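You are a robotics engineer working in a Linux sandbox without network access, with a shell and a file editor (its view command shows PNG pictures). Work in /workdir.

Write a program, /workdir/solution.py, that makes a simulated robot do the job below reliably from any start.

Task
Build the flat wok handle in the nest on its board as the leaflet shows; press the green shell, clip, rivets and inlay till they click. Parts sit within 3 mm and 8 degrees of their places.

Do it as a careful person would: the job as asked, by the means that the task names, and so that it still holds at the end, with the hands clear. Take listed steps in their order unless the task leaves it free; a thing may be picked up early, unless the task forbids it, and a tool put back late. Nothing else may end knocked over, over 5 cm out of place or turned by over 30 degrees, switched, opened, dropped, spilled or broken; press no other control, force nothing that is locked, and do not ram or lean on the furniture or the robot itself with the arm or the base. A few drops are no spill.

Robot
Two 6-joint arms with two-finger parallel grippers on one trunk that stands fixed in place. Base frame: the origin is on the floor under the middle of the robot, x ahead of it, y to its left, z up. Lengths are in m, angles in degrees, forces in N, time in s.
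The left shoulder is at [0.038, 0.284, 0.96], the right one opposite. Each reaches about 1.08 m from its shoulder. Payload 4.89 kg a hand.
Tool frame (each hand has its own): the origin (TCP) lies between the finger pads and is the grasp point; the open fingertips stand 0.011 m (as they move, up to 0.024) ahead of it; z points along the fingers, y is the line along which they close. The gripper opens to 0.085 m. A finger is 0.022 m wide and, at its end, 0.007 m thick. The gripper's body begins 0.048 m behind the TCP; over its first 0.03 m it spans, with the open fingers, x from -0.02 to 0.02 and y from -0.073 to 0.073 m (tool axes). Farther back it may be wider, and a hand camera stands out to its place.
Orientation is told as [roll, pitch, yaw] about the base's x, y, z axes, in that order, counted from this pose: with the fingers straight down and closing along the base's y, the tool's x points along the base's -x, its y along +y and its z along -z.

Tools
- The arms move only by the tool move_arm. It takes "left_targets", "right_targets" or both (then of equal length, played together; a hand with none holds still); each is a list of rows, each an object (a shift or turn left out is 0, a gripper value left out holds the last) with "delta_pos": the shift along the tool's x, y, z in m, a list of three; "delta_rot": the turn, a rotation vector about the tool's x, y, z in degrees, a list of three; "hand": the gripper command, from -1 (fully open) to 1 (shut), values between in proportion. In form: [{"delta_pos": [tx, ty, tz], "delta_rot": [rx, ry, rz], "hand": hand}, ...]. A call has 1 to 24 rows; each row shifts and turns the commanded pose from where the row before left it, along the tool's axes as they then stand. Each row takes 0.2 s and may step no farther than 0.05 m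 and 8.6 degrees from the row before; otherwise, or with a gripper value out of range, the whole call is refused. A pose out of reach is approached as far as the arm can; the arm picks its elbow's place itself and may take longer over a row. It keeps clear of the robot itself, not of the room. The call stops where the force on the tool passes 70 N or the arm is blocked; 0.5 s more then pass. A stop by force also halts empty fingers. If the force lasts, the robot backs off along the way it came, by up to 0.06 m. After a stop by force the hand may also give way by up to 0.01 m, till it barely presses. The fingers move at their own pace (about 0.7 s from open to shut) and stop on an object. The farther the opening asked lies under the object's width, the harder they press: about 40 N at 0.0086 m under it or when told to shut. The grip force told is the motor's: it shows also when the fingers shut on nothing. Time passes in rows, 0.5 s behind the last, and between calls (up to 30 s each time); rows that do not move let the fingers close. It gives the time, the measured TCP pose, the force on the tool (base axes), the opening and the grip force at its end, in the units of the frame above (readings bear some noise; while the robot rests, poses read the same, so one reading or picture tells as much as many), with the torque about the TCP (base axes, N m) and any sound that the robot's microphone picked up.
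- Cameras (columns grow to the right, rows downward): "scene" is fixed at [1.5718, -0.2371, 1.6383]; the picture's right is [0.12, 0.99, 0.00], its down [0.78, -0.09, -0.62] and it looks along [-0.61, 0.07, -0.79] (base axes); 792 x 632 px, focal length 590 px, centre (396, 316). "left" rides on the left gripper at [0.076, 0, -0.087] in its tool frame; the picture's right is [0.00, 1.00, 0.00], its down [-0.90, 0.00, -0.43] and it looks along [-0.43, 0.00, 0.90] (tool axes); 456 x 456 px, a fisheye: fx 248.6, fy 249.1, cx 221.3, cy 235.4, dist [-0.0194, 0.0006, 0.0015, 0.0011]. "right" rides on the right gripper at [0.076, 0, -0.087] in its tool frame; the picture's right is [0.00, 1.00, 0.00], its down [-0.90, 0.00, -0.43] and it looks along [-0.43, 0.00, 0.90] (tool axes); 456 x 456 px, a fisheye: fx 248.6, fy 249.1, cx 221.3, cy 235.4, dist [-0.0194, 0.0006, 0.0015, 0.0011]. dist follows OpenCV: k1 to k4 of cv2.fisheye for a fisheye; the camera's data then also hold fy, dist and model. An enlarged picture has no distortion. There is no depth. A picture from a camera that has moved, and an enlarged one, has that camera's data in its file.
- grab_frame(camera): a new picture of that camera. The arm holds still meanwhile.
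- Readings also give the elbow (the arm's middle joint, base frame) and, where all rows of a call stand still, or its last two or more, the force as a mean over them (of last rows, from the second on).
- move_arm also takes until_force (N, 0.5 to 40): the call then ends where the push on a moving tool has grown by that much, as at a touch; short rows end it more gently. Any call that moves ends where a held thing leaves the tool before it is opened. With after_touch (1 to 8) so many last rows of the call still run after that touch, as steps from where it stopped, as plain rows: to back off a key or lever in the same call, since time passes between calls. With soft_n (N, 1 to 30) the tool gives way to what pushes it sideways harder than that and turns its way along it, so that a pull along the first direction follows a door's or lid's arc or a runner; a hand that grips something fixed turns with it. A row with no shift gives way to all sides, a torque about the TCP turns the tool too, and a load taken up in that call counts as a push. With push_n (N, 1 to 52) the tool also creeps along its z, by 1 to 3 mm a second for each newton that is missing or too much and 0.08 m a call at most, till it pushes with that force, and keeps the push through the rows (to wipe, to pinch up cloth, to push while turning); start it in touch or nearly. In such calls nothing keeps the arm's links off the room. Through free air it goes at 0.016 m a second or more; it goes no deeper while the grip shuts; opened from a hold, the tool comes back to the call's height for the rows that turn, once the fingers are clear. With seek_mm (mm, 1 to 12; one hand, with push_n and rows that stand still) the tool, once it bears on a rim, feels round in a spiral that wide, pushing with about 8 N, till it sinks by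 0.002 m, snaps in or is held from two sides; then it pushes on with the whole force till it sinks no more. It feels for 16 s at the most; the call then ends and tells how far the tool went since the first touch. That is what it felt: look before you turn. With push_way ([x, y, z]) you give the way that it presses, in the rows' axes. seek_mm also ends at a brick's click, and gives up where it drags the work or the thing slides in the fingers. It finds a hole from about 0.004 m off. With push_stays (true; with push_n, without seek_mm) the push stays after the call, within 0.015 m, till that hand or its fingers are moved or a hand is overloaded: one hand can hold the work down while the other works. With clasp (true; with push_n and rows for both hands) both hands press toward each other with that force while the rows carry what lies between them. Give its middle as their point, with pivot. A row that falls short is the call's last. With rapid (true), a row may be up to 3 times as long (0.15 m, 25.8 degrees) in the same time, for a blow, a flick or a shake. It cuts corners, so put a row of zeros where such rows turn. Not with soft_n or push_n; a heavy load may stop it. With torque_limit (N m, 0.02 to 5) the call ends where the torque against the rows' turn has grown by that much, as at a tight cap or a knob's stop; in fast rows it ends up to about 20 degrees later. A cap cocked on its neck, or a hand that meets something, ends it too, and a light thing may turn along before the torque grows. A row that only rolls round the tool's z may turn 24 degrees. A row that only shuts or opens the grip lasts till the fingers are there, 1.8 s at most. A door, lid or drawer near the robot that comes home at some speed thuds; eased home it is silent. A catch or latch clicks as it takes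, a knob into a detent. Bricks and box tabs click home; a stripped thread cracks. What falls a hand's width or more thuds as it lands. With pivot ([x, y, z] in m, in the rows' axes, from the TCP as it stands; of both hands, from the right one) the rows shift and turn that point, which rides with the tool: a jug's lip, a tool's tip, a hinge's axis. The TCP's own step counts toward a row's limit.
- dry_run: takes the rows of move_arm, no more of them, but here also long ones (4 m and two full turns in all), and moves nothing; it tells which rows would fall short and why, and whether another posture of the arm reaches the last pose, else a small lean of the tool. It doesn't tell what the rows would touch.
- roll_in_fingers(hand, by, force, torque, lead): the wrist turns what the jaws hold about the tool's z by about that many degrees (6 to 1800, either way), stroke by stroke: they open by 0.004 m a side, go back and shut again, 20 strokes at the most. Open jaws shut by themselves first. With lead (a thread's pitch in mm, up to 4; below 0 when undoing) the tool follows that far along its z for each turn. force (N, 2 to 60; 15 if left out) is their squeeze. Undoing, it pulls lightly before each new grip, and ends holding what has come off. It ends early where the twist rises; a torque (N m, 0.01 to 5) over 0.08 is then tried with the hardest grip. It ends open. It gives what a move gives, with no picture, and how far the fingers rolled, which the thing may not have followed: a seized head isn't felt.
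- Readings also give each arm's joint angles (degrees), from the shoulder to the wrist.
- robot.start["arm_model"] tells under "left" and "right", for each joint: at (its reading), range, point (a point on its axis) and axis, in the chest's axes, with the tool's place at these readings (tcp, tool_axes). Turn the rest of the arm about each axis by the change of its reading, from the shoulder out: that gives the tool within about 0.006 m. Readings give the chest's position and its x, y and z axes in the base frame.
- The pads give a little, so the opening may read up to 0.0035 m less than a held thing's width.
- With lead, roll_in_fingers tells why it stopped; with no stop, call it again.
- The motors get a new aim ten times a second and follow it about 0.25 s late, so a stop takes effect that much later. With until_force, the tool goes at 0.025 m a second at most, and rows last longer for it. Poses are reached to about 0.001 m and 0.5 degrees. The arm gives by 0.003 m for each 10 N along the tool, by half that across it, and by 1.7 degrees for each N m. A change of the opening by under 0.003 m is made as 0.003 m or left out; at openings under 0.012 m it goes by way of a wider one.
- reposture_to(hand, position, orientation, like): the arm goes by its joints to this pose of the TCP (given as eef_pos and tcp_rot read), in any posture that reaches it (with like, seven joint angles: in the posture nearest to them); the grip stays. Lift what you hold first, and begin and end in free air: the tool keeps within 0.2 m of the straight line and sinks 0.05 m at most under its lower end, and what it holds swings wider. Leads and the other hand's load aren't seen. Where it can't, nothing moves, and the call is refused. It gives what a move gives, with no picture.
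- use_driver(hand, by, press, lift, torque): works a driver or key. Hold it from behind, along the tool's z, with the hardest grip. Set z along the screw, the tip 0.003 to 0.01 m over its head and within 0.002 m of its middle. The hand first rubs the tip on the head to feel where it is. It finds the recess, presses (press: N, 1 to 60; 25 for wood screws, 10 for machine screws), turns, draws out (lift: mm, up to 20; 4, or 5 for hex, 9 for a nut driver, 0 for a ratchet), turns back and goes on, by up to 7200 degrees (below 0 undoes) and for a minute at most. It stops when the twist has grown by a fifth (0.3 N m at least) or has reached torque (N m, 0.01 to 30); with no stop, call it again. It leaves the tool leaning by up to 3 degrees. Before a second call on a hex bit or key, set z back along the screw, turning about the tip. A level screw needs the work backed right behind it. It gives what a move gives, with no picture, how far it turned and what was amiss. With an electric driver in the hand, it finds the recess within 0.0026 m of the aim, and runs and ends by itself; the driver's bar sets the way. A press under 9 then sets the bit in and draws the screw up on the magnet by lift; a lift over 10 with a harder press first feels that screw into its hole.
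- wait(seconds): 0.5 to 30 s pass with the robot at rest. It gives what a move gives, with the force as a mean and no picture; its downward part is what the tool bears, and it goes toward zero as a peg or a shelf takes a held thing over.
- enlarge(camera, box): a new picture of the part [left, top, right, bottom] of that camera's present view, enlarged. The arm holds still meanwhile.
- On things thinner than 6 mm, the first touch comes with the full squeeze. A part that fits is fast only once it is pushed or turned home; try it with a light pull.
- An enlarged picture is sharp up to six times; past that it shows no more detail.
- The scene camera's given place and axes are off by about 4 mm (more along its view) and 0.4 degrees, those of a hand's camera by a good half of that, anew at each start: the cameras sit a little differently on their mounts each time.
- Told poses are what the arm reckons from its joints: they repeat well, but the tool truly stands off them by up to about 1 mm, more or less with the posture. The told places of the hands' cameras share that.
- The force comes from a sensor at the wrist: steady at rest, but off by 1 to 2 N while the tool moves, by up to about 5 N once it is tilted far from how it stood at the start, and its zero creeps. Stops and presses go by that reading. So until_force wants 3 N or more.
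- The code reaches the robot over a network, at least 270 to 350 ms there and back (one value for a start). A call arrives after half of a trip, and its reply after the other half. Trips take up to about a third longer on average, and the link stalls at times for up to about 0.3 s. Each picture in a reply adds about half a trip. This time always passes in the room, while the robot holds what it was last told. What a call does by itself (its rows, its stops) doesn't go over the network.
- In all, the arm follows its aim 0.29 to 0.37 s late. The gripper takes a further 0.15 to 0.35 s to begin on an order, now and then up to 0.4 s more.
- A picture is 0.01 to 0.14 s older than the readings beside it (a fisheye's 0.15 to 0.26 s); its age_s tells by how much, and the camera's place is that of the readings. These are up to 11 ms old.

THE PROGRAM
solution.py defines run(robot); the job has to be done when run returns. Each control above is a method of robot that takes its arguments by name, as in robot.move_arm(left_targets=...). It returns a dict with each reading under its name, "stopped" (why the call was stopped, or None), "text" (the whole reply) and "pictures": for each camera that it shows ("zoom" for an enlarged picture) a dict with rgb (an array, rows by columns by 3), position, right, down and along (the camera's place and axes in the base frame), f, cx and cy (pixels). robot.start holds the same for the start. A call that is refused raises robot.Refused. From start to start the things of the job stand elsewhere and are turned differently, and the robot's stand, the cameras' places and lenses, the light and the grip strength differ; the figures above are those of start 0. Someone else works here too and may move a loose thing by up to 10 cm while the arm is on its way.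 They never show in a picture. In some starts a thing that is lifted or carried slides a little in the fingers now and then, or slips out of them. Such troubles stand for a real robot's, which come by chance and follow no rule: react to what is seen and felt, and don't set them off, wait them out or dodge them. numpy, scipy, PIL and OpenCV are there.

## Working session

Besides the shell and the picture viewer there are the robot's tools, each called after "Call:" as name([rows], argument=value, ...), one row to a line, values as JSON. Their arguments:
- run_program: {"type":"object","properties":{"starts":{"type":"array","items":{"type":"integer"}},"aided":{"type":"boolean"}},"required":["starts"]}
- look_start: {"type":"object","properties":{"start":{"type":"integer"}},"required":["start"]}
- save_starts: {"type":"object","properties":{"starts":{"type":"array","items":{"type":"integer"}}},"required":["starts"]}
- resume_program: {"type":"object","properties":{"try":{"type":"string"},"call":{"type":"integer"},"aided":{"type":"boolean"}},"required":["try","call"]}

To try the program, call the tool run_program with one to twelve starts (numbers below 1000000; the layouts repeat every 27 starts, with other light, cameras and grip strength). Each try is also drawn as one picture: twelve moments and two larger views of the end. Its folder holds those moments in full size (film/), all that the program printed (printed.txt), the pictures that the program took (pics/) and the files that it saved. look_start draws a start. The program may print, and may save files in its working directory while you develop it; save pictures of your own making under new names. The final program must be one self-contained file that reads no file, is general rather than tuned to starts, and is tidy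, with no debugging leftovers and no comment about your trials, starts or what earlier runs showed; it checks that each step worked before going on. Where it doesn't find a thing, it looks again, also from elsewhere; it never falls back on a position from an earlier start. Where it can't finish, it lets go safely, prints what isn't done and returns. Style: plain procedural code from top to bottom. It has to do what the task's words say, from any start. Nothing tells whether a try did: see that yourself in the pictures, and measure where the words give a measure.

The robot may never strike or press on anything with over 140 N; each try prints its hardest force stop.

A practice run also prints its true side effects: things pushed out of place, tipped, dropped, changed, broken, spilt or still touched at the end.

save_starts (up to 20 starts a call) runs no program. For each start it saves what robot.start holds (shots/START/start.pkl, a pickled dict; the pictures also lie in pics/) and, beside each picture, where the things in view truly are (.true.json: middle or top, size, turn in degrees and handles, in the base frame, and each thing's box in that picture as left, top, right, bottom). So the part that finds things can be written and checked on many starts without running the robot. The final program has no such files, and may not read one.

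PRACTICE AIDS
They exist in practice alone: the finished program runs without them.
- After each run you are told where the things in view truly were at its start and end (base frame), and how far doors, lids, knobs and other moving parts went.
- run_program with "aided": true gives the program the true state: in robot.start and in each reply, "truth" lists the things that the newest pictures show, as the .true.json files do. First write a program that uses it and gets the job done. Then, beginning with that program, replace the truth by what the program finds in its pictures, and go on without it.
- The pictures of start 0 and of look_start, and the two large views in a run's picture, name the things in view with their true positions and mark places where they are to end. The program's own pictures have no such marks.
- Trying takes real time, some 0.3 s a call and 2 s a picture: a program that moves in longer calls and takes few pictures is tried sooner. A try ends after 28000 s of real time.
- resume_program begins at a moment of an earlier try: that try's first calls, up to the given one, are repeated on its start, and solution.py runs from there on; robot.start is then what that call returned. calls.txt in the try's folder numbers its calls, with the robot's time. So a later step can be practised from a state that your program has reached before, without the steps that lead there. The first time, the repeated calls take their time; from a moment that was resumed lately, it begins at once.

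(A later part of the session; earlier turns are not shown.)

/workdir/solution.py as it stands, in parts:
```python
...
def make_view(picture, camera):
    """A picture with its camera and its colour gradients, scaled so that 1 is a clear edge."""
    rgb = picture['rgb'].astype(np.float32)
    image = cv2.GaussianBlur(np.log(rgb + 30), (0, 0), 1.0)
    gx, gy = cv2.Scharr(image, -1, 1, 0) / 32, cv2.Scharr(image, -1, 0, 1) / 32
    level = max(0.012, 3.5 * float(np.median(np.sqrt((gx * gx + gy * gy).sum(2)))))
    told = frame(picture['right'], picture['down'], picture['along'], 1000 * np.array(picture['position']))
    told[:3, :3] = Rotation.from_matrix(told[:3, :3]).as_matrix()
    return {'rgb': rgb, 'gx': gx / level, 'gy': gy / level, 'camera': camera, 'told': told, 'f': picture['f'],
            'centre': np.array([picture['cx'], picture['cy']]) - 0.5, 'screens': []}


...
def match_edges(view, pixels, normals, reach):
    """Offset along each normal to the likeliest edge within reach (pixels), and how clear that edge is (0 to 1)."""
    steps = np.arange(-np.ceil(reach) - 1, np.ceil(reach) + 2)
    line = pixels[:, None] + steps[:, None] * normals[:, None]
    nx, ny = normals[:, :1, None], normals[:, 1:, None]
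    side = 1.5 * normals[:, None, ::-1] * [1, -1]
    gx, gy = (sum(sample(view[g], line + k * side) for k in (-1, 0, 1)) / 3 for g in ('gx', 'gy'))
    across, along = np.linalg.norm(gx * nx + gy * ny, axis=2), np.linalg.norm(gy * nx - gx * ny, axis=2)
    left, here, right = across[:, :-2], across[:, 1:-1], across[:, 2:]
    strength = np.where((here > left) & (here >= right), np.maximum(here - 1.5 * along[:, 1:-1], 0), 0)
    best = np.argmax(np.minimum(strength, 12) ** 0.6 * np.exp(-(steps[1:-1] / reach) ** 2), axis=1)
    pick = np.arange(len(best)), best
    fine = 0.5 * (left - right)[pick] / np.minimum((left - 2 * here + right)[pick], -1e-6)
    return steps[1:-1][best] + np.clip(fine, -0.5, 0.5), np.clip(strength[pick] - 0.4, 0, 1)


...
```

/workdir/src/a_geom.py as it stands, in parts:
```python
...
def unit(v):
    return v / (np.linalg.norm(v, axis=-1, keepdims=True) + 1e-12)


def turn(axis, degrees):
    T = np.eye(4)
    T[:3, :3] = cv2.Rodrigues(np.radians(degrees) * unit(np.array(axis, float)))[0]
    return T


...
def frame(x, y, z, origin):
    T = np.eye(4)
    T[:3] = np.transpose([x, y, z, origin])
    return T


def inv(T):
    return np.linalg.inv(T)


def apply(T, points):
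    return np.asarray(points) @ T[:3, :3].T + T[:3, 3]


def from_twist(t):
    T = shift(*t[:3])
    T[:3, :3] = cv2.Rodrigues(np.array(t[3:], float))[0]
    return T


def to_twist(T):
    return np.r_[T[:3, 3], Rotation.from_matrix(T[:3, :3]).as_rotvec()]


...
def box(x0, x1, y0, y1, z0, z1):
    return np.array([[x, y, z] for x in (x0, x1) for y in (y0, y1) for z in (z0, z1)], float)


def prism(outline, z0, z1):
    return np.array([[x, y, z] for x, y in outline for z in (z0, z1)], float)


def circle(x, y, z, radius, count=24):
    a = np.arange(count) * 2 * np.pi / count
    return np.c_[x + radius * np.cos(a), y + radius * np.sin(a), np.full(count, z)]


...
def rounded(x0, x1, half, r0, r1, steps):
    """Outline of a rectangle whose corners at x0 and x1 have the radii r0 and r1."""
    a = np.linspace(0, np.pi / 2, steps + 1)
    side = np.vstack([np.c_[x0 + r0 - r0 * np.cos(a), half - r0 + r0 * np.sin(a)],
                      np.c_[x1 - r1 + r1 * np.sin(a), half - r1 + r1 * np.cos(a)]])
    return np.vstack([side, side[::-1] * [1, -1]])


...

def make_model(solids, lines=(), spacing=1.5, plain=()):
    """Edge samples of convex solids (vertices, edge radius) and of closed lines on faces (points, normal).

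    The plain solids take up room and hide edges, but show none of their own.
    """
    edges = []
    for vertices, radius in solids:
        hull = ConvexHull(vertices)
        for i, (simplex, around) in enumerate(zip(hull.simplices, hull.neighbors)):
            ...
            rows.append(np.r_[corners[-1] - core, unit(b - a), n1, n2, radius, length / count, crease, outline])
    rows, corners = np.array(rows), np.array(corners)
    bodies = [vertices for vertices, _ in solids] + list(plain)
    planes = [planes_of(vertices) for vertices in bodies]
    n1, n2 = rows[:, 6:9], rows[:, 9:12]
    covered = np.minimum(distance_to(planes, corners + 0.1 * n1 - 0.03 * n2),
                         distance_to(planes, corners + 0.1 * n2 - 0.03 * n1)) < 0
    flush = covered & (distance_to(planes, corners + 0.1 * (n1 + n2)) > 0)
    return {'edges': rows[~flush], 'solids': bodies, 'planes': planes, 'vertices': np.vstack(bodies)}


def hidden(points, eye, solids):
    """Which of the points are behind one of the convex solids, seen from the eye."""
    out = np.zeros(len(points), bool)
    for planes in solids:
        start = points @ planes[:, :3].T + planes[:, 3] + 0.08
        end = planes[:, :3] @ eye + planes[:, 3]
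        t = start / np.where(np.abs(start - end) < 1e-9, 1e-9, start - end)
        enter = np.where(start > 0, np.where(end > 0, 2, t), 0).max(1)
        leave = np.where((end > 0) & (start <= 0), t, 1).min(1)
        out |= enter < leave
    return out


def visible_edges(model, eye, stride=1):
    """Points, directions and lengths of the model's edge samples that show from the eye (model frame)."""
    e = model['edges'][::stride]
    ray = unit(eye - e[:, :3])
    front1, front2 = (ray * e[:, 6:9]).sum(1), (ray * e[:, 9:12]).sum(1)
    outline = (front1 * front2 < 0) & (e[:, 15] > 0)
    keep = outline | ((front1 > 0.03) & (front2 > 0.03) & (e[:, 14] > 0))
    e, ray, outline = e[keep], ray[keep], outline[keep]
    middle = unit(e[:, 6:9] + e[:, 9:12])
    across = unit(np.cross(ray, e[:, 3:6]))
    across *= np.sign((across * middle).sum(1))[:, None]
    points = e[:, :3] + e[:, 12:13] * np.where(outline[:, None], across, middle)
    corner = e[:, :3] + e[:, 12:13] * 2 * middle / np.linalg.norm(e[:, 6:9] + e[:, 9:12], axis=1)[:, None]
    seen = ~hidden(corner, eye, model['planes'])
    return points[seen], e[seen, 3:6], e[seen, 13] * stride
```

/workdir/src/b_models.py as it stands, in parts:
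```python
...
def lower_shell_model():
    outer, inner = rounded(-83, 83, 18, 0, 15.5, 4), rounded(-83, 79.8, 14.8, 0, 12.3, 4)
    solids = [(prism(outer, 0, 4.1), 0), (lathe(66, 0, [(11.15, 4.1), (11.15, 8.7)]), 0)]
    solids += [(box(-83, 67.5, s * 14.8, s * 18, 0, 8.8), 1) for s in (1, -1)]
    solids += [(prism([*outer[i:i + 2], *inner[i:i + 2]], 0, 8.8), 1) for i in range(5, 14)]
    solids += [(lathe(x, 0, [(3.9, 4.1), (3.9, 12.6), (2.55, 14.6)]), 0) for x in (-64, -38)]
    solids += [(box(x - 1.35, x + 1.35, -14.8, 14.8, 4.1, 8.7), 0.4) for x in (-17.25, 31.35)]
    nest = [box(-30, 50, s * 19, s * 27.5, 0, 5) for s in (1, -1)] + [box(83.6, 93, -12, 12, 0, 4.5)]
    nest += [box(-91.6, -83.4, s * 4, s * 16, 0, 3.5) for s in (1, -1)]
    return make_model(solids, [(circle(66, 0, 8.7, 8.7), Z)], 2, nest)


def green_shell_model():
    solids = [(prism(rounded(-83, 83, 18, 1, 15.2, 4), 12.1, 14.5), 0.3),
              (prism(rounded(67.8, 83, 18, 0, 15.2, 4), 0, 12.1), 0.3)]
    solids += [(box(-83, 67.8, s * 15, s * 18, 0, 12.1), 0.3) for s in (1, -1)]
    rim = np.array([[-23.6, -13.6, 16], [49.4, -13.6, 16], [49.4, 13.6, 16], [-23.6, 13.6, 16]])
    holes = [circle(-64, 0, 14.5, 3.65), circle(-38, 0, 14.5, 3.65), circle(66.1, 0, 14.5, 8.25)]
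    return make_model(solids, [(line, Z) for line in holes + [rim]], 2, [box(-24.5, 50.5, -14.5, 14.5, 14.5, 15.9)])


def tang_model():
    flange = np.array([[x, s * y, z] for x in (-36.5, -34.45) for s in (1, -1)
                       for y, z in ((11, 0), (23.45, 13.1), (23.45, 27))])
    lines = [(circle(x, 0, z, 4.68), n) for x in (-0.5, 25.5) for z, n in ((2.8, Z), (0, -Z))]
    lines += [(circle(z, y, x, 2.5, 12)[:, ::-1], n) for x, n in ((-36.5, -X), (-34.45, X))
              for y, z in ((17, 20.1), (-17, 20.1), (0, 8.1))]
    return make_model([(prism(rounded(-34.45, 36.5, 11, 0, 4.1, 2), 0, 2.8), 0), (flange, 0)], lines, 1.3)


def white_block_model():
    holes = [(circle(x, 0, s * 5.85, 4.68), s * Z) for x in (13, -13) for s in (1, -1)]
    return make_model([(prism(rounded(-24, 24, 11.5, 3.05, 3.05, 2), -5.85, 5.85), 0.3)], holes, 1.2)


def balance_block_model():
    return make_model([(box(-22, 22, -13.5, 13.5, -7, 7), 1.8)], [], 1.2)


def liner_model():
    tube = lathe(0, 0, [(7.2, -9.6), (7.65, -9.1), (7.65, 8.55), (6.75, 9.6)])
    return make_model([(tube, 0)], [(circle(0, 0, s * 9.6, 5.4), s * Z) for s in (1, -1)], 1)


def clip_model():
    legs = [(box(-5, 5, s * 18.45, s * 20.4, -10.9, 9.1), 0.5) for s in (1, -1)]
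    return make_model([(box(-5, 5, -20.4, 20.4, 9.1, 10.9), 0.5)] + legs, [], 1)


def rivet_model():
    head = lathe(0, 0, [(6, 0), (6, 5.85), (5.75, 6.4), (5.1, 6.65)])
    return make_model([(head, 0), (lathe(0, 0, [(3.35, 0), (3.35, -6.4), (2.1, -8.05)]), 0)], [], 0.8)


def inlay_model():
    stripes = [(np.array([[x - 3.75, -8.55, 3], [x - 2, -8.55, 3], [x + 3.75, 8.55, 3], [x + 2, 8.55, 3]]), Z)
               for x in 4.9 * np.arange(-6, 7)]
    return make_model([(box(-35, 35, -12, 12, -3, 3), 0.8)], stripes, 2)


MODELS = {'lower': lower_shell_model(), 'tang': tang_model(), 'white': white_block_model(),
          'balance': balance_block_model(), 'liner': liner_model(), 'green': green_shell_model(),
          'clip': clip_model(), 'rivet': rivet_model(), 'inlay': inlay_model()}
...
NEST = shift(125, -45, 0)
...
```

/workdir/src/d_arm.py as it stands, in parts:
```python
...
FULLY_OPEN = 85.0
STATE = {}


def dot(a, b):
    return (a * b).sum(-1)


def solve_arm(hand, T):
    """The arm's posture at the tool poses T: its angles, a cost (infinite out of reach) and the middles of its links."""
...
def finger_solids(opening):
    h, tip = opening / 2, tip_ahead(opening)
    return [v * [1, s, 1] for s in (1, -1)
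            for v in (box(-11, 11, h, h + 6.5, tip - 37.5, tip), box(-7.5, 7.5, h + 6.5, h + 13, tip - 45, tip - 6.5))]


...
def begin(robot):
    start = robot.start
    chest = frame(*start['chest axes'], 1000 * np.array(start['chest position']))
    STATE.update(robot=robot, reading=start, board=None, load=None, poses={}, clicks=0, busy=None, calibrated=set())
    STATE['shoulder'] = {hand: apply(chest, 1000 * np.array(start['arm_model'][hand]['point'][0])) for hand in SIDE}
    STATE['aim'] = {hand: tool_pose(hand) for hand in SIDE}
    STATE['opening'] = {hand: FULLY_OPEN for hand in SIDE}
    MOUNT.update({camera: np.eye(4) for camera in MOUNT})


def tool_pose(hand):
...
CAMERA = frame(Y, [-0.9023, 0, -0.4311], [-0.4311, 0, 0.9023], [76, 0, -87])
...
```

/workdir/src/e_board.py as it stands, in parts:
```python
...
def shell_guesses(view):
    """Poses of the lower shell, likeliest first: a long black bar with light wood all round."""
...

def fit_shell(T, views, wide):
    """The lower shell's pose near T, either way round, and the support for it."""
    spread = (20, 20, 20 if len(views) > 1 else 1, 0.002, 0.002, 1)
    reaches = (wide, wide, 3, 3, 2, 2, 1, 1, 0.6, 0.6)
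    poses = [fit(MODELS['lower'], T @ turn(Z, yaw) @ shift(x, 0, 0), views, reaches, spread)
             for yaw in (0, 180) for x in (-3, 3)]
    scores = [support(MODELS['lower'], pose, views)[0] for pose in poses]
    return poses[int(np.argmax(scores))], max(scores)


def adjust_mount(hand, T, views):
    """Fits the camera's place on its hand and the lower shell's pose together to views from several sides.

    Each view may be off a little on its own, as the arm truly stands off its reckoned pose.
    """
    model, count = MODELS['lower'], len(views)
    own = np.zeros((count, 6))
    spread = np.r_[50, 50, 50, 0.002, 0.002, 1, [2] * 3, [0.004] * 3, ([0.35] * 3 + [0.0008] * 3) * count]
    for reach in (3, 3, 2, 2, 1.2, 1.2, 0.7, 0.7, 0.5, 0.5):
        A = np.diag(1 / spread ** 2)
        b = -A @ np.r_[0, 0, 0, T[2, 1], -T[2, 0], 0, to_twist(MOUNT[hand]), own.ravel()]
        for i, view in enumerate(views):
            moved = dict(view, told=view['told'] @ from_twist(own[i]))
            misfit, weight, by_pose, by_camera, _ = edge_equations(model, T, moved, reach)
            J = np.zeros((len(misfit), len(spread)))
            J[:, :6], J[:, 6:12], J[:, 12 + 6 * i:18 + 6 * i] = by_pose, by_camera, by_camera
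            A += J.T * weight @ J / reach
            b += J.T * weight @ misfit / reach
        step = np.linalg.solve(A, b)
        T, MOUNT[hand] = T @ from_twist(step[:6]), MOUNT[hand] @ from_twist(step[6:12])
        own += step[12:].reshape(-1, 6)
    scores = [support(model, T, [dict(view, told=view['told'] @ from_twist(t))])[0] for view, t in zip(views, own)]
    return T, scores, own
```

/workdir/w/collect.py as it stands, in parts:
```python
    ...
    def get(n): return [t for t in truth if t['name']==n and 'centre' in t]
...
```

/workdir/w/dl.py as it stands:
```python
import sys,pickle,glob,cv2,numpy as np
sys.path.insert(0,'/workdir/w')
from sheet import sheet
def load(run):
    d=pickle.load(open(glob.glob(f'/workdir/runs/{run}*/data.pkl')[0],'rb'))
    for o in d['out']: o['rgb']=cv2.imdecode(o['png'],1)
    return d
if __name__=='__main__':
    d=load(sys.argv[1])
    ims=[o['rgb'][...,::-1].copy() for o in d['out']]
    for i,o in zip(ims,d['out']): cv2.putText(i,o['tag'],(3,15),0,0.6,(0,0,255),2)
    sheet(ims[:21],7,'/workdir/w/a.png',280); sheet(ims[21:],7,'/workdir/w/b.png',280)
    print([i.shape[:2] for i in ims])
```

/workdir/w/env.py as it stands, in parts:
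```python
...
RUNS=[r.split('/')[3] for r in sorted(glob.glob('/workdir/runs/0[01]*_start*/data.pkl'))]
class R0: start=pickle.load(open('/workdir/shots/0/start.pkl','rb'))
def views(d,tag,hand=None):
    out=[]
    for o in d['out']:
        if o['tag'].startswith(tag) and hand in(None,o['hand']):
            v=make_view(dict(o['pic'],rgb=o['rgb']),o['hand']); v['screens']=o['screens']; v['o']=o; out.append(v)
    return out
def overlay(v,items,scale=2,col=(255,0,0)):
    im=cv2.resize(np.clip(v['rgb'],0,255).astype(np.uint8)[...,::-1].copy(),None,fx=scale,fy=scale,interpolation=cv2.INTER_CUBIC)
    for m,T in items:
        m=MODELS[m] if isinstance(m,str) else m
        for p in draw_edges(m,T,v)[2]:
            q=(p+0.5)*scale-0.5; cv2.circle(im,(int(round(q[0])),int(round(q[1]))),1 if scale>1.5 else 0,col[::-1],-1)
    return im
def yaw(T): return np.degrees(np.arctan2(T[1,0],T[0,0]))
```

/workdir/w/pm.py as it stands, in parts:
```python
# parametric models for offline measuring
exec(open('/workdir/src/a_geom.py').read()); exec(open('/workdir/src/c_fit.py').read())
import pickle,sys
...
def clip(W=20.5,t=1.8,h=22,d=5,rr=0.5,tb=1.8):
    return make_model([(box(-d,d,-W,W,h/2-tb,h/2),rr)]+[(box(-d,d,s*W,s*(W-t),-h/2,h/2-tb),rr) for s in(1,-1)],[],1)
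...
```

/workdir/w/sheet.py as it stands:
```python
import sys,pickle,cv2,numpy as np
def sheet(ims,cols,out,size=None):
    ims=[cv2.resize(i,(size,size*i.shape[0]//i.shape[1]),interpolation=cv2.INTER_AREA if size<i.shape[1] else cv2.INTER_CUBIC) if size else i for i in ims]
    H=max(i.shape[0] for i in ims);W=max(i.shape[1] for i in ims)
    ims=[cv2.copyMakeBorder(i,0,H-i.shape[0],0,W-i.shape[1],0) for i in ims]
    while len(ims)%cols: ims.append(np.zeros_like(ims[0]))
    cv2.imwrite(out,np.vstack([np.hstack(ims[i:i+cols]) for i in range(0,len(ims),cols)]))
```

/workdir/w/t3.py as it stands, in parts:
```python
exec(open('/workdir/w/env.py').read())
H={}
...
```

View /workdir/w/a.png

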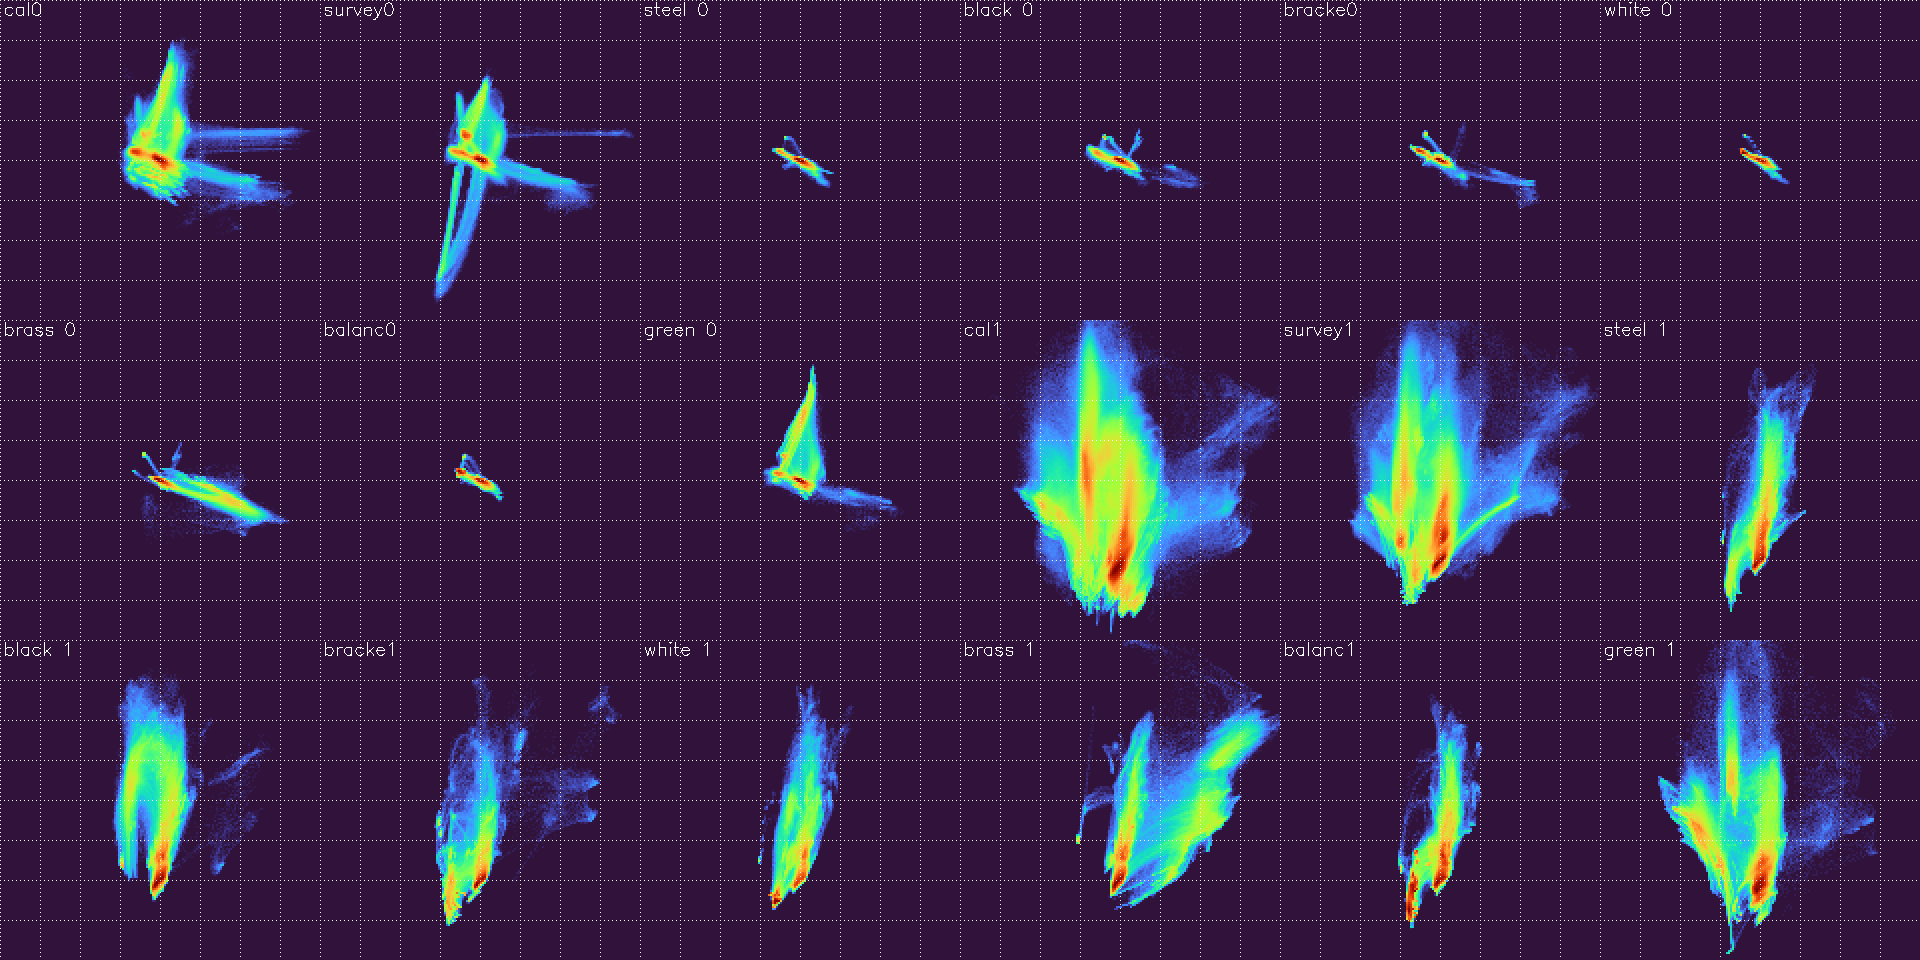

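```bash
cd /workdir && python - <<'E'
s=open('src/a_geom.py').read()
i=s.index('def make_model'); j=s.index('def hidden'); k=s.index('def visible_edges')
mm=s[i:j].replace("def make_model(solids, lines=(), spacing=1.5, plain=()):","def make_model(colour, solids, lines=(), spacing=1.5, plain=()):")
mm=mm.replace("return {'edges': rows[~flush], 'solids': bodies, 'planes': planes, 'vertices': np.vstack(bodies)}",
"return {'colour': colour, 'edges': rows[~flush], 'solids': bodies, 'planes': planes,\n            'own planes': planes[:len(solids)], 'vertices': np.vstack([vertices for vertices, _ in solids])}")
ve='''BORDER, INSIDE, ANY = 0, 1, 2


def visible_edges(model, eye, up, stride=1):
    """The model's edge samples that show from the eye (model frame): points, directions, lengths and sorts.

    A BORDER has the part's colour on one side only, which its direction tells; INSIDE has it on both sides.
    Pale parts take on the colour of the wood wherever they do not face up.
    """
    e = model['edges'][::stride]
    ray = unit(eye - e[:, :3])
    front1, front2 = dot(ray, e[:, 6:9]), dot(ray, e[:, 9:12])
    outline = (front1 * front2 < 0) & (e[:, 15] > 0)
    keep = outline | ((front1 > 0.03) & (front2 > 0.03) & (e[:, 14] > 0))
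    e, ray, outline, first = e[keep], ray[keep], outline[keep], front1[keep] > 0
    n1, n2 = e[:, 6:9], e[:, 9:12]
    middle, across = unit(n1 + n2), unit(np.cross(ray, e[:, 3:6]))
    side = np.sign(dot(across, middle))
    points = e[:, :3] + e[:, 12:13] * np.where(outline[:, None], side[:, None] * across, middle)
    corner = e[:, :3] + e[:, 12:13] * (n1 + n2) / (1 + dot(n1, n2))[:, None]
    seen = ~hidden(corner, eye, model['planes'])
    border = outline & ~hidden(corner + 0.6 * side[:, None] * across - 200 * ray, eye, model['own planes'])
    sort = np.where(border, BORDER, INSIDE)
    if model['colour'] == 'pale':
        up1, up2 = n1 @ up > 0.75, n2 @ up > 0.75
        sort = np.where(np.where(outline, border & np.where(first, up1, up2), up1 != up2), BORDER, ANY)
        side = np.where(outline, side, np.sign(dot(across, n2 - n1)) * np.where(up1, 1, -1))
    sort[e[:, 15] == 0] = ANY
    tangents = np.where(side[:, None] < 0, -e[:, 3:6], e[:, 3:6])
    return points[seen], tangents[seen], e[seen, 13] * stride, sort[seen]
'''
s=s[:i]+mm+s[j:k]+ve
s=s.replace("def turn(axis","def dot(a, b):\n    return (a * b).sum(-1)\n\n\ndef turn(axis")
open('src/a_geom.py','w').write(s)
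s=open('src/d_arm.py').read()
s=s.replace("def dot(a, b):\n    return (a * b).sum(-1)\n\n\n","").replace("STATE = {}\n","")
s=s.replace("    MOUNT.update({camera: np.eye(4) for camera in MOUNT})\n","    MOUNT.update({camera: np.eye(4) for camera in MOUNT})\n    WOOD.clear()\n")
open('src/d_arm.py','w').write(s)
s=open('src/b_models.py').read()
s=s.replace("make_model(solids, [(circle(66","make_model('neutral', solids, [(circle(66")
s=s.replace("return make_model(solids, [(line, Z) for line in holes + [rim]], 2, [box(-24.5, 50.5, -14.5, 14.5, 14.5, 15.9)])","return make_model('green', solids, [(line, Z) for line in holes + [rim]], 2, [box(-24.5, 50.5, -14.5, 14.5, 14.5, 15.9)])")
s=s.replace("make_model([(prism(rounded(-34.45","make_model('pale', [(prism(rounded(-34.45").replace("make_model([(prism(rounded(-24,","make_model('pale', [(prism(rounded(-24,")
s=s.replace("make_model([(box(-22","make_model('pale', [(box(-22").replace("make_model([(tube","make_model('brass', [(tube").replace("make_model([(box(-5","make_model('pale', [(box(-5")
s=s.replace("make_model([(head","make_model('black', [(head").replace("make_model([(box(-35","make_model('red', [(box(-35")
open('src/b_models.py','w').write(s)
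E
cat > src/c_fit.py <<'E'


# ---------------------------------------------------------------- fitting models to the edges in pictures

STATE = {}
MOUNT = {'left': np.eye(4), 'right': np.eye(4)}
WOOD, USUAL_WOOD = {}, np.array([5.33, 5.24, 5.04])


def make_view(picture, camera):
    """A picture with its camera and its colour gradients, scaled so that 1 is a clear edge."""
    rgb = picture['rgb'].astype(np.float32)
    image = cv2.GaussianBlur(np.log(rgb + 30), (0, 0), 1.0)
    gx, gy = cv2.Scharr(image, -1, 1, 0) / 32, cv2.Scharr(image, -1, 0, 1) / 32
    level = max(0.012, 3.5 * float(np.median(np.sqrt((gx * gx + gy * gy).sum(2)))))
    told = frame(picture['right'], picture['down'], picture['along'], 1000 * np.array(picture['position']))
    told[:3, :3] = Rotation.from_matrix(told[:3, :3]).as_matrix()
    return {'rgb': rgb, 'gx': gx / level, 'gy': gy / level, 'camera': camera, 'told': told, 'f': picture['f'],
            'centre': np.array([picture['cx'], picture['cy']]) - 0.5, 'screens': [], 'likeness': {}}


def camera_pose(view):
    return view['told'] @ MOUNT[view['camera']]


def project(view, points):
    q = apply(inv(camera_pose(view)), points)
    return q[..., :2] / np.maximum(q[..., 2:], 1) * view['f'] + view['centre']


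def sample(image, pixels):
    pixels = pixels.astype(np.float32)
    return cv2.remap(image, pixels[..., 0], pixels[..., 1], cv2.INTER_LINEAR, borderMode=cv2.BORDER_CONSTANT)


def in_picture(view, pixels, margin=3):
    return ((pixels > margin) & (pixels < np.array(view['rgb'].shape[1::-1]) - 1 - margin)).all(-1)


def ramp(values, zero, one):
    return np.clip((values - zero) / (one - zero), 0, 1)


def likeness(view, colour):
    """How much each pixel looks like that colour (0 to 1), judged against the board's wood."""
    if colour not in view['likeness']:
        logs = np.log(cv2.GaussianBlur(view['rgb'], (0, 0), 0.8) + 12) - WOOD.get(view['camera'], USUAL_WOOD)
        light, red, yellow = logs.mean(2), logs[..., 0] - logs[..., 1], logs[..., 1] - logs[..., 2]
        warm, untinted = red + yellow, ramp(red, -0.28, -0.2) * ramp(red, 0.3, 0.15)
        pale = ramp(warm, -0.05, -0.18) * untinted * ramp(light, -1, -0.6)
        black = ramp(light + 2.5 * warm, -0.7, -1.1) * untinted * ramp(light, -0.2, -0.45)
        view['likeness'][colour] = {
            'pale': pale, 'black': black, 'neutral': np.maximum(pale, black),
            'green': np.maximum(ramp(red, -0.14, -0.3) * ramp(yellow, -0.2, -0.1), 0.7 * pale * ramp(light, -0.4, -0.1)),
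            'red': ramp(red - yellow, 0.2, 0.6), 'brass': ramp(yellow, 0.15, 0.35)}[colour].astype(np.float32)
    return view['likeness'][colour]


def colour_fit(sort, inner, outer):
    """How well the likeness on the two sides of an edge suits its sort."""
    suits = np.where(sort == BORDER, inner * (1 - 0.65 * outer), np.where(sort == INSIDE, np.minimum(inner, outer), 1))
    return 0.1 + 0.9 * suits


def draw_edges(model, T, view, stride=1, crop=True):
    """The model's visible edge samples at pose T: places in the model and the camera, pixels, normals and so on."""
    eye = camera_pose(view)
    M = inv(eye) @ T
    points, tangents, lengths, sorts = visible_edges(model, inv(M)[:3, 3], T[2, :3], stride)
    q, t = apply(M, points), tangents @ M[:3, :3].T
    depth = np.maximum(q[:, 2:], 1)
    pixels = q[:, :2] / depth * view['f'] + view['centre']
    along = t[:, :2] - q[:, :2] / depth * t[:, 2:]
    keep = q[:, 2] > 20
    if crop:
        keep &= in_picture(view, pixels) & ~hidden(apply(T, points), eye[:3, 3], view['screens'])
    edges = {'points': points, 'seen': q, 'pixels': pixels, 'normals': unit(along)[:, ::-1] * [1, -1],
             'lengths': lengths * np.linalg.norm(along, axis=1), 'sorts': sorts}
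    return {key: values[keep] for key, values in edges.items()}


def match_edges(view, colour, edges, reach, beside):
    """Offset along each normal to the likeliest edge within reach (pixels), and how clear that edge is (0 to 1)."""
    normals, steps = edges['normals'], np.arange(-np.ceil(reach) - 1, np.ceil(reach) + 2)
    line = edges['pixels'][:, None] + steps[:, None] * normals[:, None]
    nx, ny = normals[:, :1, None], normals[:, 1:, None]
    side = 1.5 * normals[:, None, ::-1] * [1, -1]
    gx, gy = (sum(sample(view[g], line + k * side) for k in (-1, 0, 1)) / 3 for g in ('gx', 'gy'))
    across, along = np.linalg.norm(gx * nx + gy * ny, axis=2), np.linalg.norm(gy * nx - gx * ny, axis=2)
    left, here, right = across[:, :-2], across[:, 1:-1], across[:, 2:]
    strength = np.where((here > left) & (here >= right), np.maximum(here - 1.5 * along[:, 1:-1], 0), 0)
    suits = colour_fit(edges['sorts'][:, None], *(sample(likeness(view, colour), line[:, 1:-1] + k * normals[:, None])
                                                  for k in (-beside, beside)))
    best = np.argmax(np.minimum(strength, 12) ** 0.6 * suits * np.exp(-(steps[1:-1] / reach) ** 2), axis=1)
    pick = np.arange(len(best)), best
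    fine = 0.5 * (left - right)[pick] / np.minimum((left - 2 * here + right)[pick], -1e-6)
    return steps[1:-1][best] + np.clip(fine, -0.5, 0.5), np.clip(strength[pick] - 0.4, 0, 1) * suits[pick]


def edge_equations(model, T, view, reach, stride=1):
    """Misfits (mm), weights, the misfits' derivatives by the model's twist and by the camera's, and full weights."""
    edges = draw_edges(model, T, view, stride)
    points, q, normals = edges['points'], edges['seen'], edges['normals']
    if len(points) < 4:
        return np.zeros(0), np.zeros(0), np.zeros((0, 6)), np.zeros((0, 6)), np.zeros(0)
    scale = view['f'] / q[:, 2]
    reach = max(reach * np.median(scale), 1.8)
    offset, clear = match_edges(view, model['colour'], edges, reach, max(2, 0.7 * np.median(scale)))
    normal = np.c_[normals, -dot(normals, q[:, :2]) / q[:, 2]]
    own = normal @ (inv(camera_pose(view)) @ T)[:3, :3]
    full = edges['lengths'] * np.where(edges['sorts'] == BORDER, 1, 0.5)
    weight = full * clear / (1 + (offset / (0.5 * reach)) ** 2)
    return offset / scale, weight, np.c_[own, np.cross(points, own)], -np.c_[normal, np.cross(q, normal)], full


def stiffness_of(T, spread, axes=np.eye(4)):
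    """The stiffness that holds pose T within spread (3 x mm, 3 x degrees) along the given axes."""
    R = np.kron(np.eye(2), axes[:3, :3].T @ T[:3, :3])
    return R.T @ np.diag(1 / np.r_[spread[:3], np.radians(spread[3:])] ** 2) @ R


def fit(model, T, views, stiffness, reaches=(2, 2, 1, 1, 0.5, 0.5), anchor=None, stride=1):
    """The pose near T that lays the model's edges on those of the views, held to the anchor by the stiffness."""
    anchor = T if anchor is None else anchor
    for reach in reaches:
        A, b = stiffness.copy(), stiffness @ to_twist(inv(T) @ anchor)
        for view in views:
            misfit, weight, J, _, _ = edge_equations(model, T, view, reach, stride)
            A += J.T * weight @ J / reach
            b += J.T * weight @ misfit / reach
        T = T @ from_twist(np.linalg.solve(A + np.diag([0.1, 0.1, 0.1, 10, 10, 10]), b))
    return T


def support(model, T, views, reach=0.7):
    """The share of the model's visible edges that the views show."""
    found = total = 0.0
    for view in views:
        _, weight, _, _, full = edge_equations(model, T, view, reach)
        found, total = found + weight.sum(), total + full.sum()
    return found / (total + 3)


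def settle(model, T, views, spread, axes=np.eye(4), tries=8, reach=2.5):
    """The best of several fits that start within spread of T, and its support."""
    stiffness = stiffness_of(T, spread, axes)
    scatter = np.linalg.cholesky(inv(stiffness + np.diag([1e-3] * 3 + [10] * 3)))
    draws = np.random.default_rng(0).uniform(-1, 1, (tries, 6))
    draws[0] = 0
    poses = [fit(model, T @ from_twist(scatter @ draw), views, stiffness, (reach, reach, reach / 2, reach / 2), T, 2)
             for draw in draws]
    order = np.argsort([-support(model, pose, views, 1) for pose in poses])
    poses = [fit(model, poses[i], views, stiffness, (1, 1, 0.6, 0.6, 0.5), T) for i in order[:2]]
    scores = [support(model, pose, views) for pose in poses]
    return poses[int(np.argmax(scores))], max(scores)
E
python - <<'E'
s=open('/workdir/src/e_board.py').read()
i=s.index('def fit_shell'); j=s.index('def adjust_mount')
s=s[:i]+'''def learn_wood(view):
    """Notes what the board's wood looks like to this camera."""
    pixels = project(view, apply(STATE['board'], np.mgrid[-245:246:5, -105:106:5, :1].reshape(3, -1).T))
    colours = sample(view['rgb'], pixels[None, in_picture(view, pixels)])[0]
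    WOOD[view['camera']] = np.log(np.median(colours, axis=0) + 12)
    view['likeness'].clear()


'''+s[j:]
s=s.replace('''    own = np.zeros((count, 6))
''','''    alone = [settle(model, T, [view], (3, 3, 3, 0.4, 0.4, 1))[0] for view in views]
    own = np.array([to_twist(inv(view['told']) @ T @ inv(pose) @ view['told']) for view, pose in zip(views, alone)])
''').replace("(3, 3, 2, 2, 1.2, 1.2, 0.7, 0.7, 0.5, 0.5)","(1, 1, 0.7, 0.7, 0.5, 0.5)").replace("from_twist(t))])[0] for","from_twist(t))]) for")
open('/workdir/src/e_board.py','w').write(s)
s=open('/workdir/w/env.py').read().replace("draw_edges(m,T,v)[2]:","draw_edges(m,T,v)['pixels']:")
open('/workdir/w/env.py','w').write(s)
E
cat > w/t1.py <<'E'
exec(open('/workdir/w/env.py').read())
cal={}
for r in RUNS:
    d=load(r); begin(R0); L=d['B']@NEST
    t=time.time(); v=views(d,'over'); g=shell_guesses(v[0]) if r!=RUNS[0] else [L]; t1=time.time()-t
    res=[settle(MODELS['lower'],g[0]@turn(Z,a),v,(5,5,0.5,0.1,0.1,3),reach=4) for a in(0,180)]
    T,sc=max(res,key=lambda x:x[1]); 
    if r==RUNS[0]: T=L
    print(r,f"{len(g)} {(inv(L)@T)[:3,3]} {yaw(T):.1f}",np.array([x[1] for x in res]),round(t1,1),round(time.time()-t,1))
    cal[r]={}; STATE['board']=T@inv(NEST)
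    for hand in('right','left'):
        vs=views(d,'cal',hand); learn_wood(vs[0])
        t=time.time()
        T2,scs,own=adjust_mount(hand,T,vs)
        m=to_twist(MOUNT[hand]); cal[r][hand]=(MOUNT[hand].copy(),T2,WOOD[hand])
        print('    ',hand[0],(inv(L)@T2)[:3,3],f'{yaw(T2):.2f}',m[:3],np.degrees(m[3:]),np.array(scs),f'{np.abs(own[:,:3]).max():.2f}',round(time.time()-t,1))
pickle.dump(cal,open('/workdir/w/cal.pkl','wb'))
E
python w/t1.py
```

```text
008_start9 1 [-0.  0.  0.] -45.0 [0.48 0.38] 0.0 1.7
     r [-0.52  0.94 -1.94] -45.05 [ 1.23 -0.01 -2.29] [-0.08  0.02 -0.18] [0.46 0.47 0.47 0.41 0.39] 0.45 4.8
     l [ 0.16  0.59 -0.15] -45.23 [ 1.35  1.84 -1.3 ] [ 0.   -0.21  0.12] [0.51 0.49 0.42 0.43 0.4 ] 0.30 5.2
009_start27 3 [ 0.14 -0.07 -0.48] -44.7 [0.34 0.47] 5.3 7.0
     r [-0.09 -0.23  1.25] -45.04 [ 0.95 -0.5  -0.75] [-0.02 -0.13 -0.26] [0.49 0.5  0.46 0.45 0.41] 0.44 5.5
     l [-0.95  0.81 -1.15] -45.11 [ 0.5  -1.48 -1.46] [-0.14 -0.13  0.1 ] [0.51 0.51 0.46 0.5  0.45] 0.26 5.5
009_start28 3 [ 1.64  0.89 -2.43] -44.8 [0.3  0.38] 6.0 7.9
     r [ 0.97 -0.1  -0.42] -44.93 [ 1.3  -1.33 -2.97] [-0.09 -0.16 -0.24] [0.44 0.47 0.47 0.4  0.45] 0.33 5.6
     l [ 0.3   0.22 -3.16] -44.77 [ 0.61 -0.34 -3.84] [ 0.01  0.02 -0.11] [0.4  0.49 0.48 0.48 0.31] 1.58 5.7
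009_start38 3 [ 0.38 -1.36  1.87] -44.7 [0.35 0.5 ] 6.5 8.2
     r [-1.2  -0.86  3.8 ] -44.80 [-0.71 -0.11  0.16] [-0.07  0.33  0.02] [0.45 0.39 0.45 0.42 0.31] 0.53 6.9
     l [ 0.48  0.18 -0.83] -45.25 [ 3.32  0.5  -1.85] [-0.14 -0.3  -0.18] [0.47 0.6  0.54 0.52 0.47] 0.22 7.1
009_start43 3 [-2.23 -0.62  2.52] -44.7 [0.3  0.39] 5.9 7.8
     r [-0.21 -0.04  1.12] -45.12 [-1.29 -0.96  0.2 ] [-0.26 -0.16 -0.1 ] [0.44 0.5  0.47 0.42 0.38] 0.42 6.9
     l [ 0.57  1.04 -1.04] -45.02 [ 0.29 -1.5  -2.91] [-0.12 -0.06  0.06] [0.45 0.51 0.49 0.5  0.48] 0.26 6.7
009_start47 3 [-0.61  1.39 -1.13] -44.8 [0.38 0.47] 6.2 7.6
     r [-0.13  0.87 -0.72] -45.06 [ 0.89 -0.8  -4.29] [-0.12 -0.14 -0.25] [0.48 0.49 0.52 0.44 0.45] 0.26 5.3
     l [ 0.18  0.83 -2.35] -45.12 [ 2.71 -0.4  -1.15] [ 0.14 -0.39 -0.06] [0.47 0.44 0.5  0.47 0.41] 0.73 5.8
009_start52 3 [-0.46 -2.   -0.73] -44.1 [0.34 0.38] 6.1 7.6
     r [ 0.47  0.27 -1.33] -44.85 [ 0.17  0.2  -1.33] [-0.1  -0.11 -0.03] [0.48 0.45 0.46 0.42 0.37] 0.54 5.3
     l [ 0.11 -0.06 -0.95] -44.94 [ 0.18  0.93 -0.29] [-0.13 -0.07  0.11] [0.47 0.51 0.51 0.45 0.4 ] 0.58 5.9
010_start29 1 [ 0.5  -1.02  0.38] -44.0 [0.33 0.42] 6.1 7.8
     r [0.26 0.31 0.87] -45.06 [ 0.59 -0.82 -0.05] [-0.18 -0.16  0.1 ] [0.44 0.5  0.5  0.46 0.46] 0.22 6.5
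     l [ 0.86  1.07 -3.54] -44.38 [-1.64  0.01  1.55] [ 0.56 -0.33 -0.31] [0.3  0.23 0.38 0.28 0.33] 0.86 6.3
010_start31 3 [-1.07  1.95  0.76] -44.4 [0.38 0.45] 5.7 8.0
     r [-0.67 -0.89  0.55] -44.89 [-0.83  0.17  1.67] [ 0.14 -0.15 -0.08] [0.4  0.38 0.44 0.41 0.35] 0.71 6.3
     l [-0.4   0.88 -2.02] -44.87 [ 3.29  0.54 -1.2 ] [ 0.18 -0.34 -0.02] [0.48 0.46 0.49 0.54 0.45] 0.90 5.9
010_start32 3 [1.89 2.15 0.76] -44.4 [0.33 0.45] 6.2 8.6
     r [ 0.94 -0.15  1.73] -45.13 [-0.62 -1.2  -0.39] [-0.04 -0.11 -0.03] [0.44 0.49 0.5  0.43 0.34] 0.40 7.2
     l [-0.13  1.35 -1.06] -45.00 [ 2.3   0.17 -2.26] [ 0.06 -0.31  0.15] [0.56 0.56 0.5  0.49 0.49] 0.34 7.3
010_start33 2 [-1.83 -0.93 -2.48] -44.5 [0.42 0.48] 6.7 8.6
     r [-0.09 -0.29 -1.63] -44.85 [-0.85 -0.12 -1.88] [-0.07 -0.16  0.06] [0.38 0.45 0.41 0.39 0.41] 0.21 5.7
     l [-0.83 -0.53 -1.64] -45.09 [ 0.06 -0.2  -1.75] [-0.08 -0.12 -0.13] [0.4  0.44 0.44 0.41 0.28] 0.99 5.1
010_start34 2 [ 0.18  0.5  -0.21] -43.3 [0.32 0.38] 5.7 8.0
     r [ 0.82  0.46 -0.52] -44.87 [-0.4   0.03  0.43] [ 0.06 -0.24  0.01] [0.35 0.43 0.4  0.41 0.41] 0.20 5.4
     l [-0.04 -0.12  0.08] -45.03 [-0.19  0.1   1.96] [-0.27 -0.29  0.13] [0.54 0.53 0.49 0.49 0.37] 0.47 5.7
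010_start35 3 [-3.14 -3.82 -0.31] -44.6 [0.36 0.45] 5.6 7.8
     r [-1.88 -0.83  1.7 ] -45.14 [ 2.26  2.5  -2.43] [-0.06 -0.34  0.04] [0.48 0.46 0.47 0.3  0.39] 0.63 6.1
     l [-0.52 -0.61 -0.86] -44.84 [ 0.65 -0.37 -1.67] [-0.01 -0.16  0.03] [0.49 0.47 0.49 0.41 0.36] 0.76 6.5
010_start37 3 [ 2.11 -0.79 -1.38] -45.0 [0.31 0.39] 5.7 7.8
     r [ 0.15  0.33 -0.69] -45.19 [ 0.99 -0.76 -2.22] [-0.06 -0.04 -0.16] [0.47 0.5  0.48 0.45 0.47] 0.31 5.8
     l [-0.54 -0.63 -0.4 ] -44.82 [-0.43  0.76 -0.09] [-0.26  0.14 -0.13] [0.49 0.38 0.46 0.45 0.32] 0.78 5.4
010_start40 3 [-5.12 -0.03  0.57] -43.8 [0.3 0.4] 5.8 7.8
     r [-0.12  0.44 -4.01] -44.72 [-0.02 -0.67 -4.17] [ 0.02 -0.06 -0.27] [0.5  0.49 0.46 0.44 0.37] 0.75 5.8
     l [-1.28 -0.17 -2.89] -44.86 [ 1.15  0.74 -3.33] [ 0.09 -0.03 -0.25] [0.39 0.45 0.39 0.42 0.43] 0.60 5.5
010_start42 3 [ 2.07  2.47 -0.84] -44.5 [0.35 0.41] 5.8 7.9
     r [1.01 0.28 0.36] -44.99 [ 0.18 -1.11 -1.87] [ 0.05 -0.2  -0.11] [0.42 0.48 0.48 0.42 0.45] 0.27 4.7
     l [ 0.3   0.25 -2.58] -45.06 [ 0.19 -1.39  1.48] [-0.13 -0.36 -0.02] [0.26 0.39 0.44 0.28 0.32] 0.84 4.7
010_start45 3 [-1.4  -2.03  0.25] -43.8 [0.36 0.45] 5.1 6.7
     r [-0.69 -1.08  2.2 ] -45.11 [ 0.92  1.25 -6.6 ] [-0.35 -0.12 -0.01] [0.35 0.49 0.51 0.41 0.37] 0.74 4.7
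     l [-2.19  0.43  2.97] -44.96 [-0.25  0.25 -3.98] [-0.18  0.13 -0.16] [0.34 0.48 0.39 0.44 0.43] 0.91 4.8
010_start49 3 [ 0.32  0.44 -1.13] -44.4 [0.34 0.42] 5.6 7.2
     r [ 0.67 -0.43 -0.32] -45.03 [-0.86 -0.81 -1.83] [-0.06 -0.17 -0.11] [0.46 0.5  0.45 0.43 0.4 ] 0.56 4.6
     l [ 0.58 -0.19 -2.79] -45.22 [ 1.59  0.18 -2.09] [ 0.04 -0.36 -0.11] [0.42 0.46 0.42 0.46 0.43] 0.36 4.6
010_start51 3 [-1.12 -1.99  0.55] -44.9 [0.32 0.39] 5.8 7.7
     r [-0.32 -0.12  2.16] -44.93 [ 1.7  2.3 -1.1] [ 0.11 -0.15 -0.25] [0.49 0.48 0.48 0.4  0.39] 0.69 5.0
     l [ 0.34 -0.32  0.5 ] -45.08 [-0.    0.5  -0.25] [-0.03 -0.3  -0.24] [0.4  0.46 0.48 0.42 0.37] 0.53 4.6
```

```bash
cd /workdir && cat > w/t2.py <<'E'
exec(open('/workdir/w/env.py').read())
cal=pickle.load(open('/workdir/w/cal.pkl','rb'))
ims=[]
for r,hand in(('009_start27','left'),):
    d=load(r); MOUNT[hand],T,WOOD[hand]=cal[r][hand]
    for v in views(d,'fingers',hand):
        g=v['o']['gap']; v['screens']=[]; print(g)
        m=make_model('black',[(s,0) for s in finger_solids(g)[::2]],[],1.5,finger_solids(g)[1::2])
        ims.append(overlay(v,[(m,v['told']@inv(CAMERA))],2.15))
        ims[-1]=(255*(ims[-1]/255)**0.6).astype(np.uint8)
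sheet(ims,2,'/workdir/w/a.png')
E
python w/t2.py
```

```text
85.1
30.099999999999998
```

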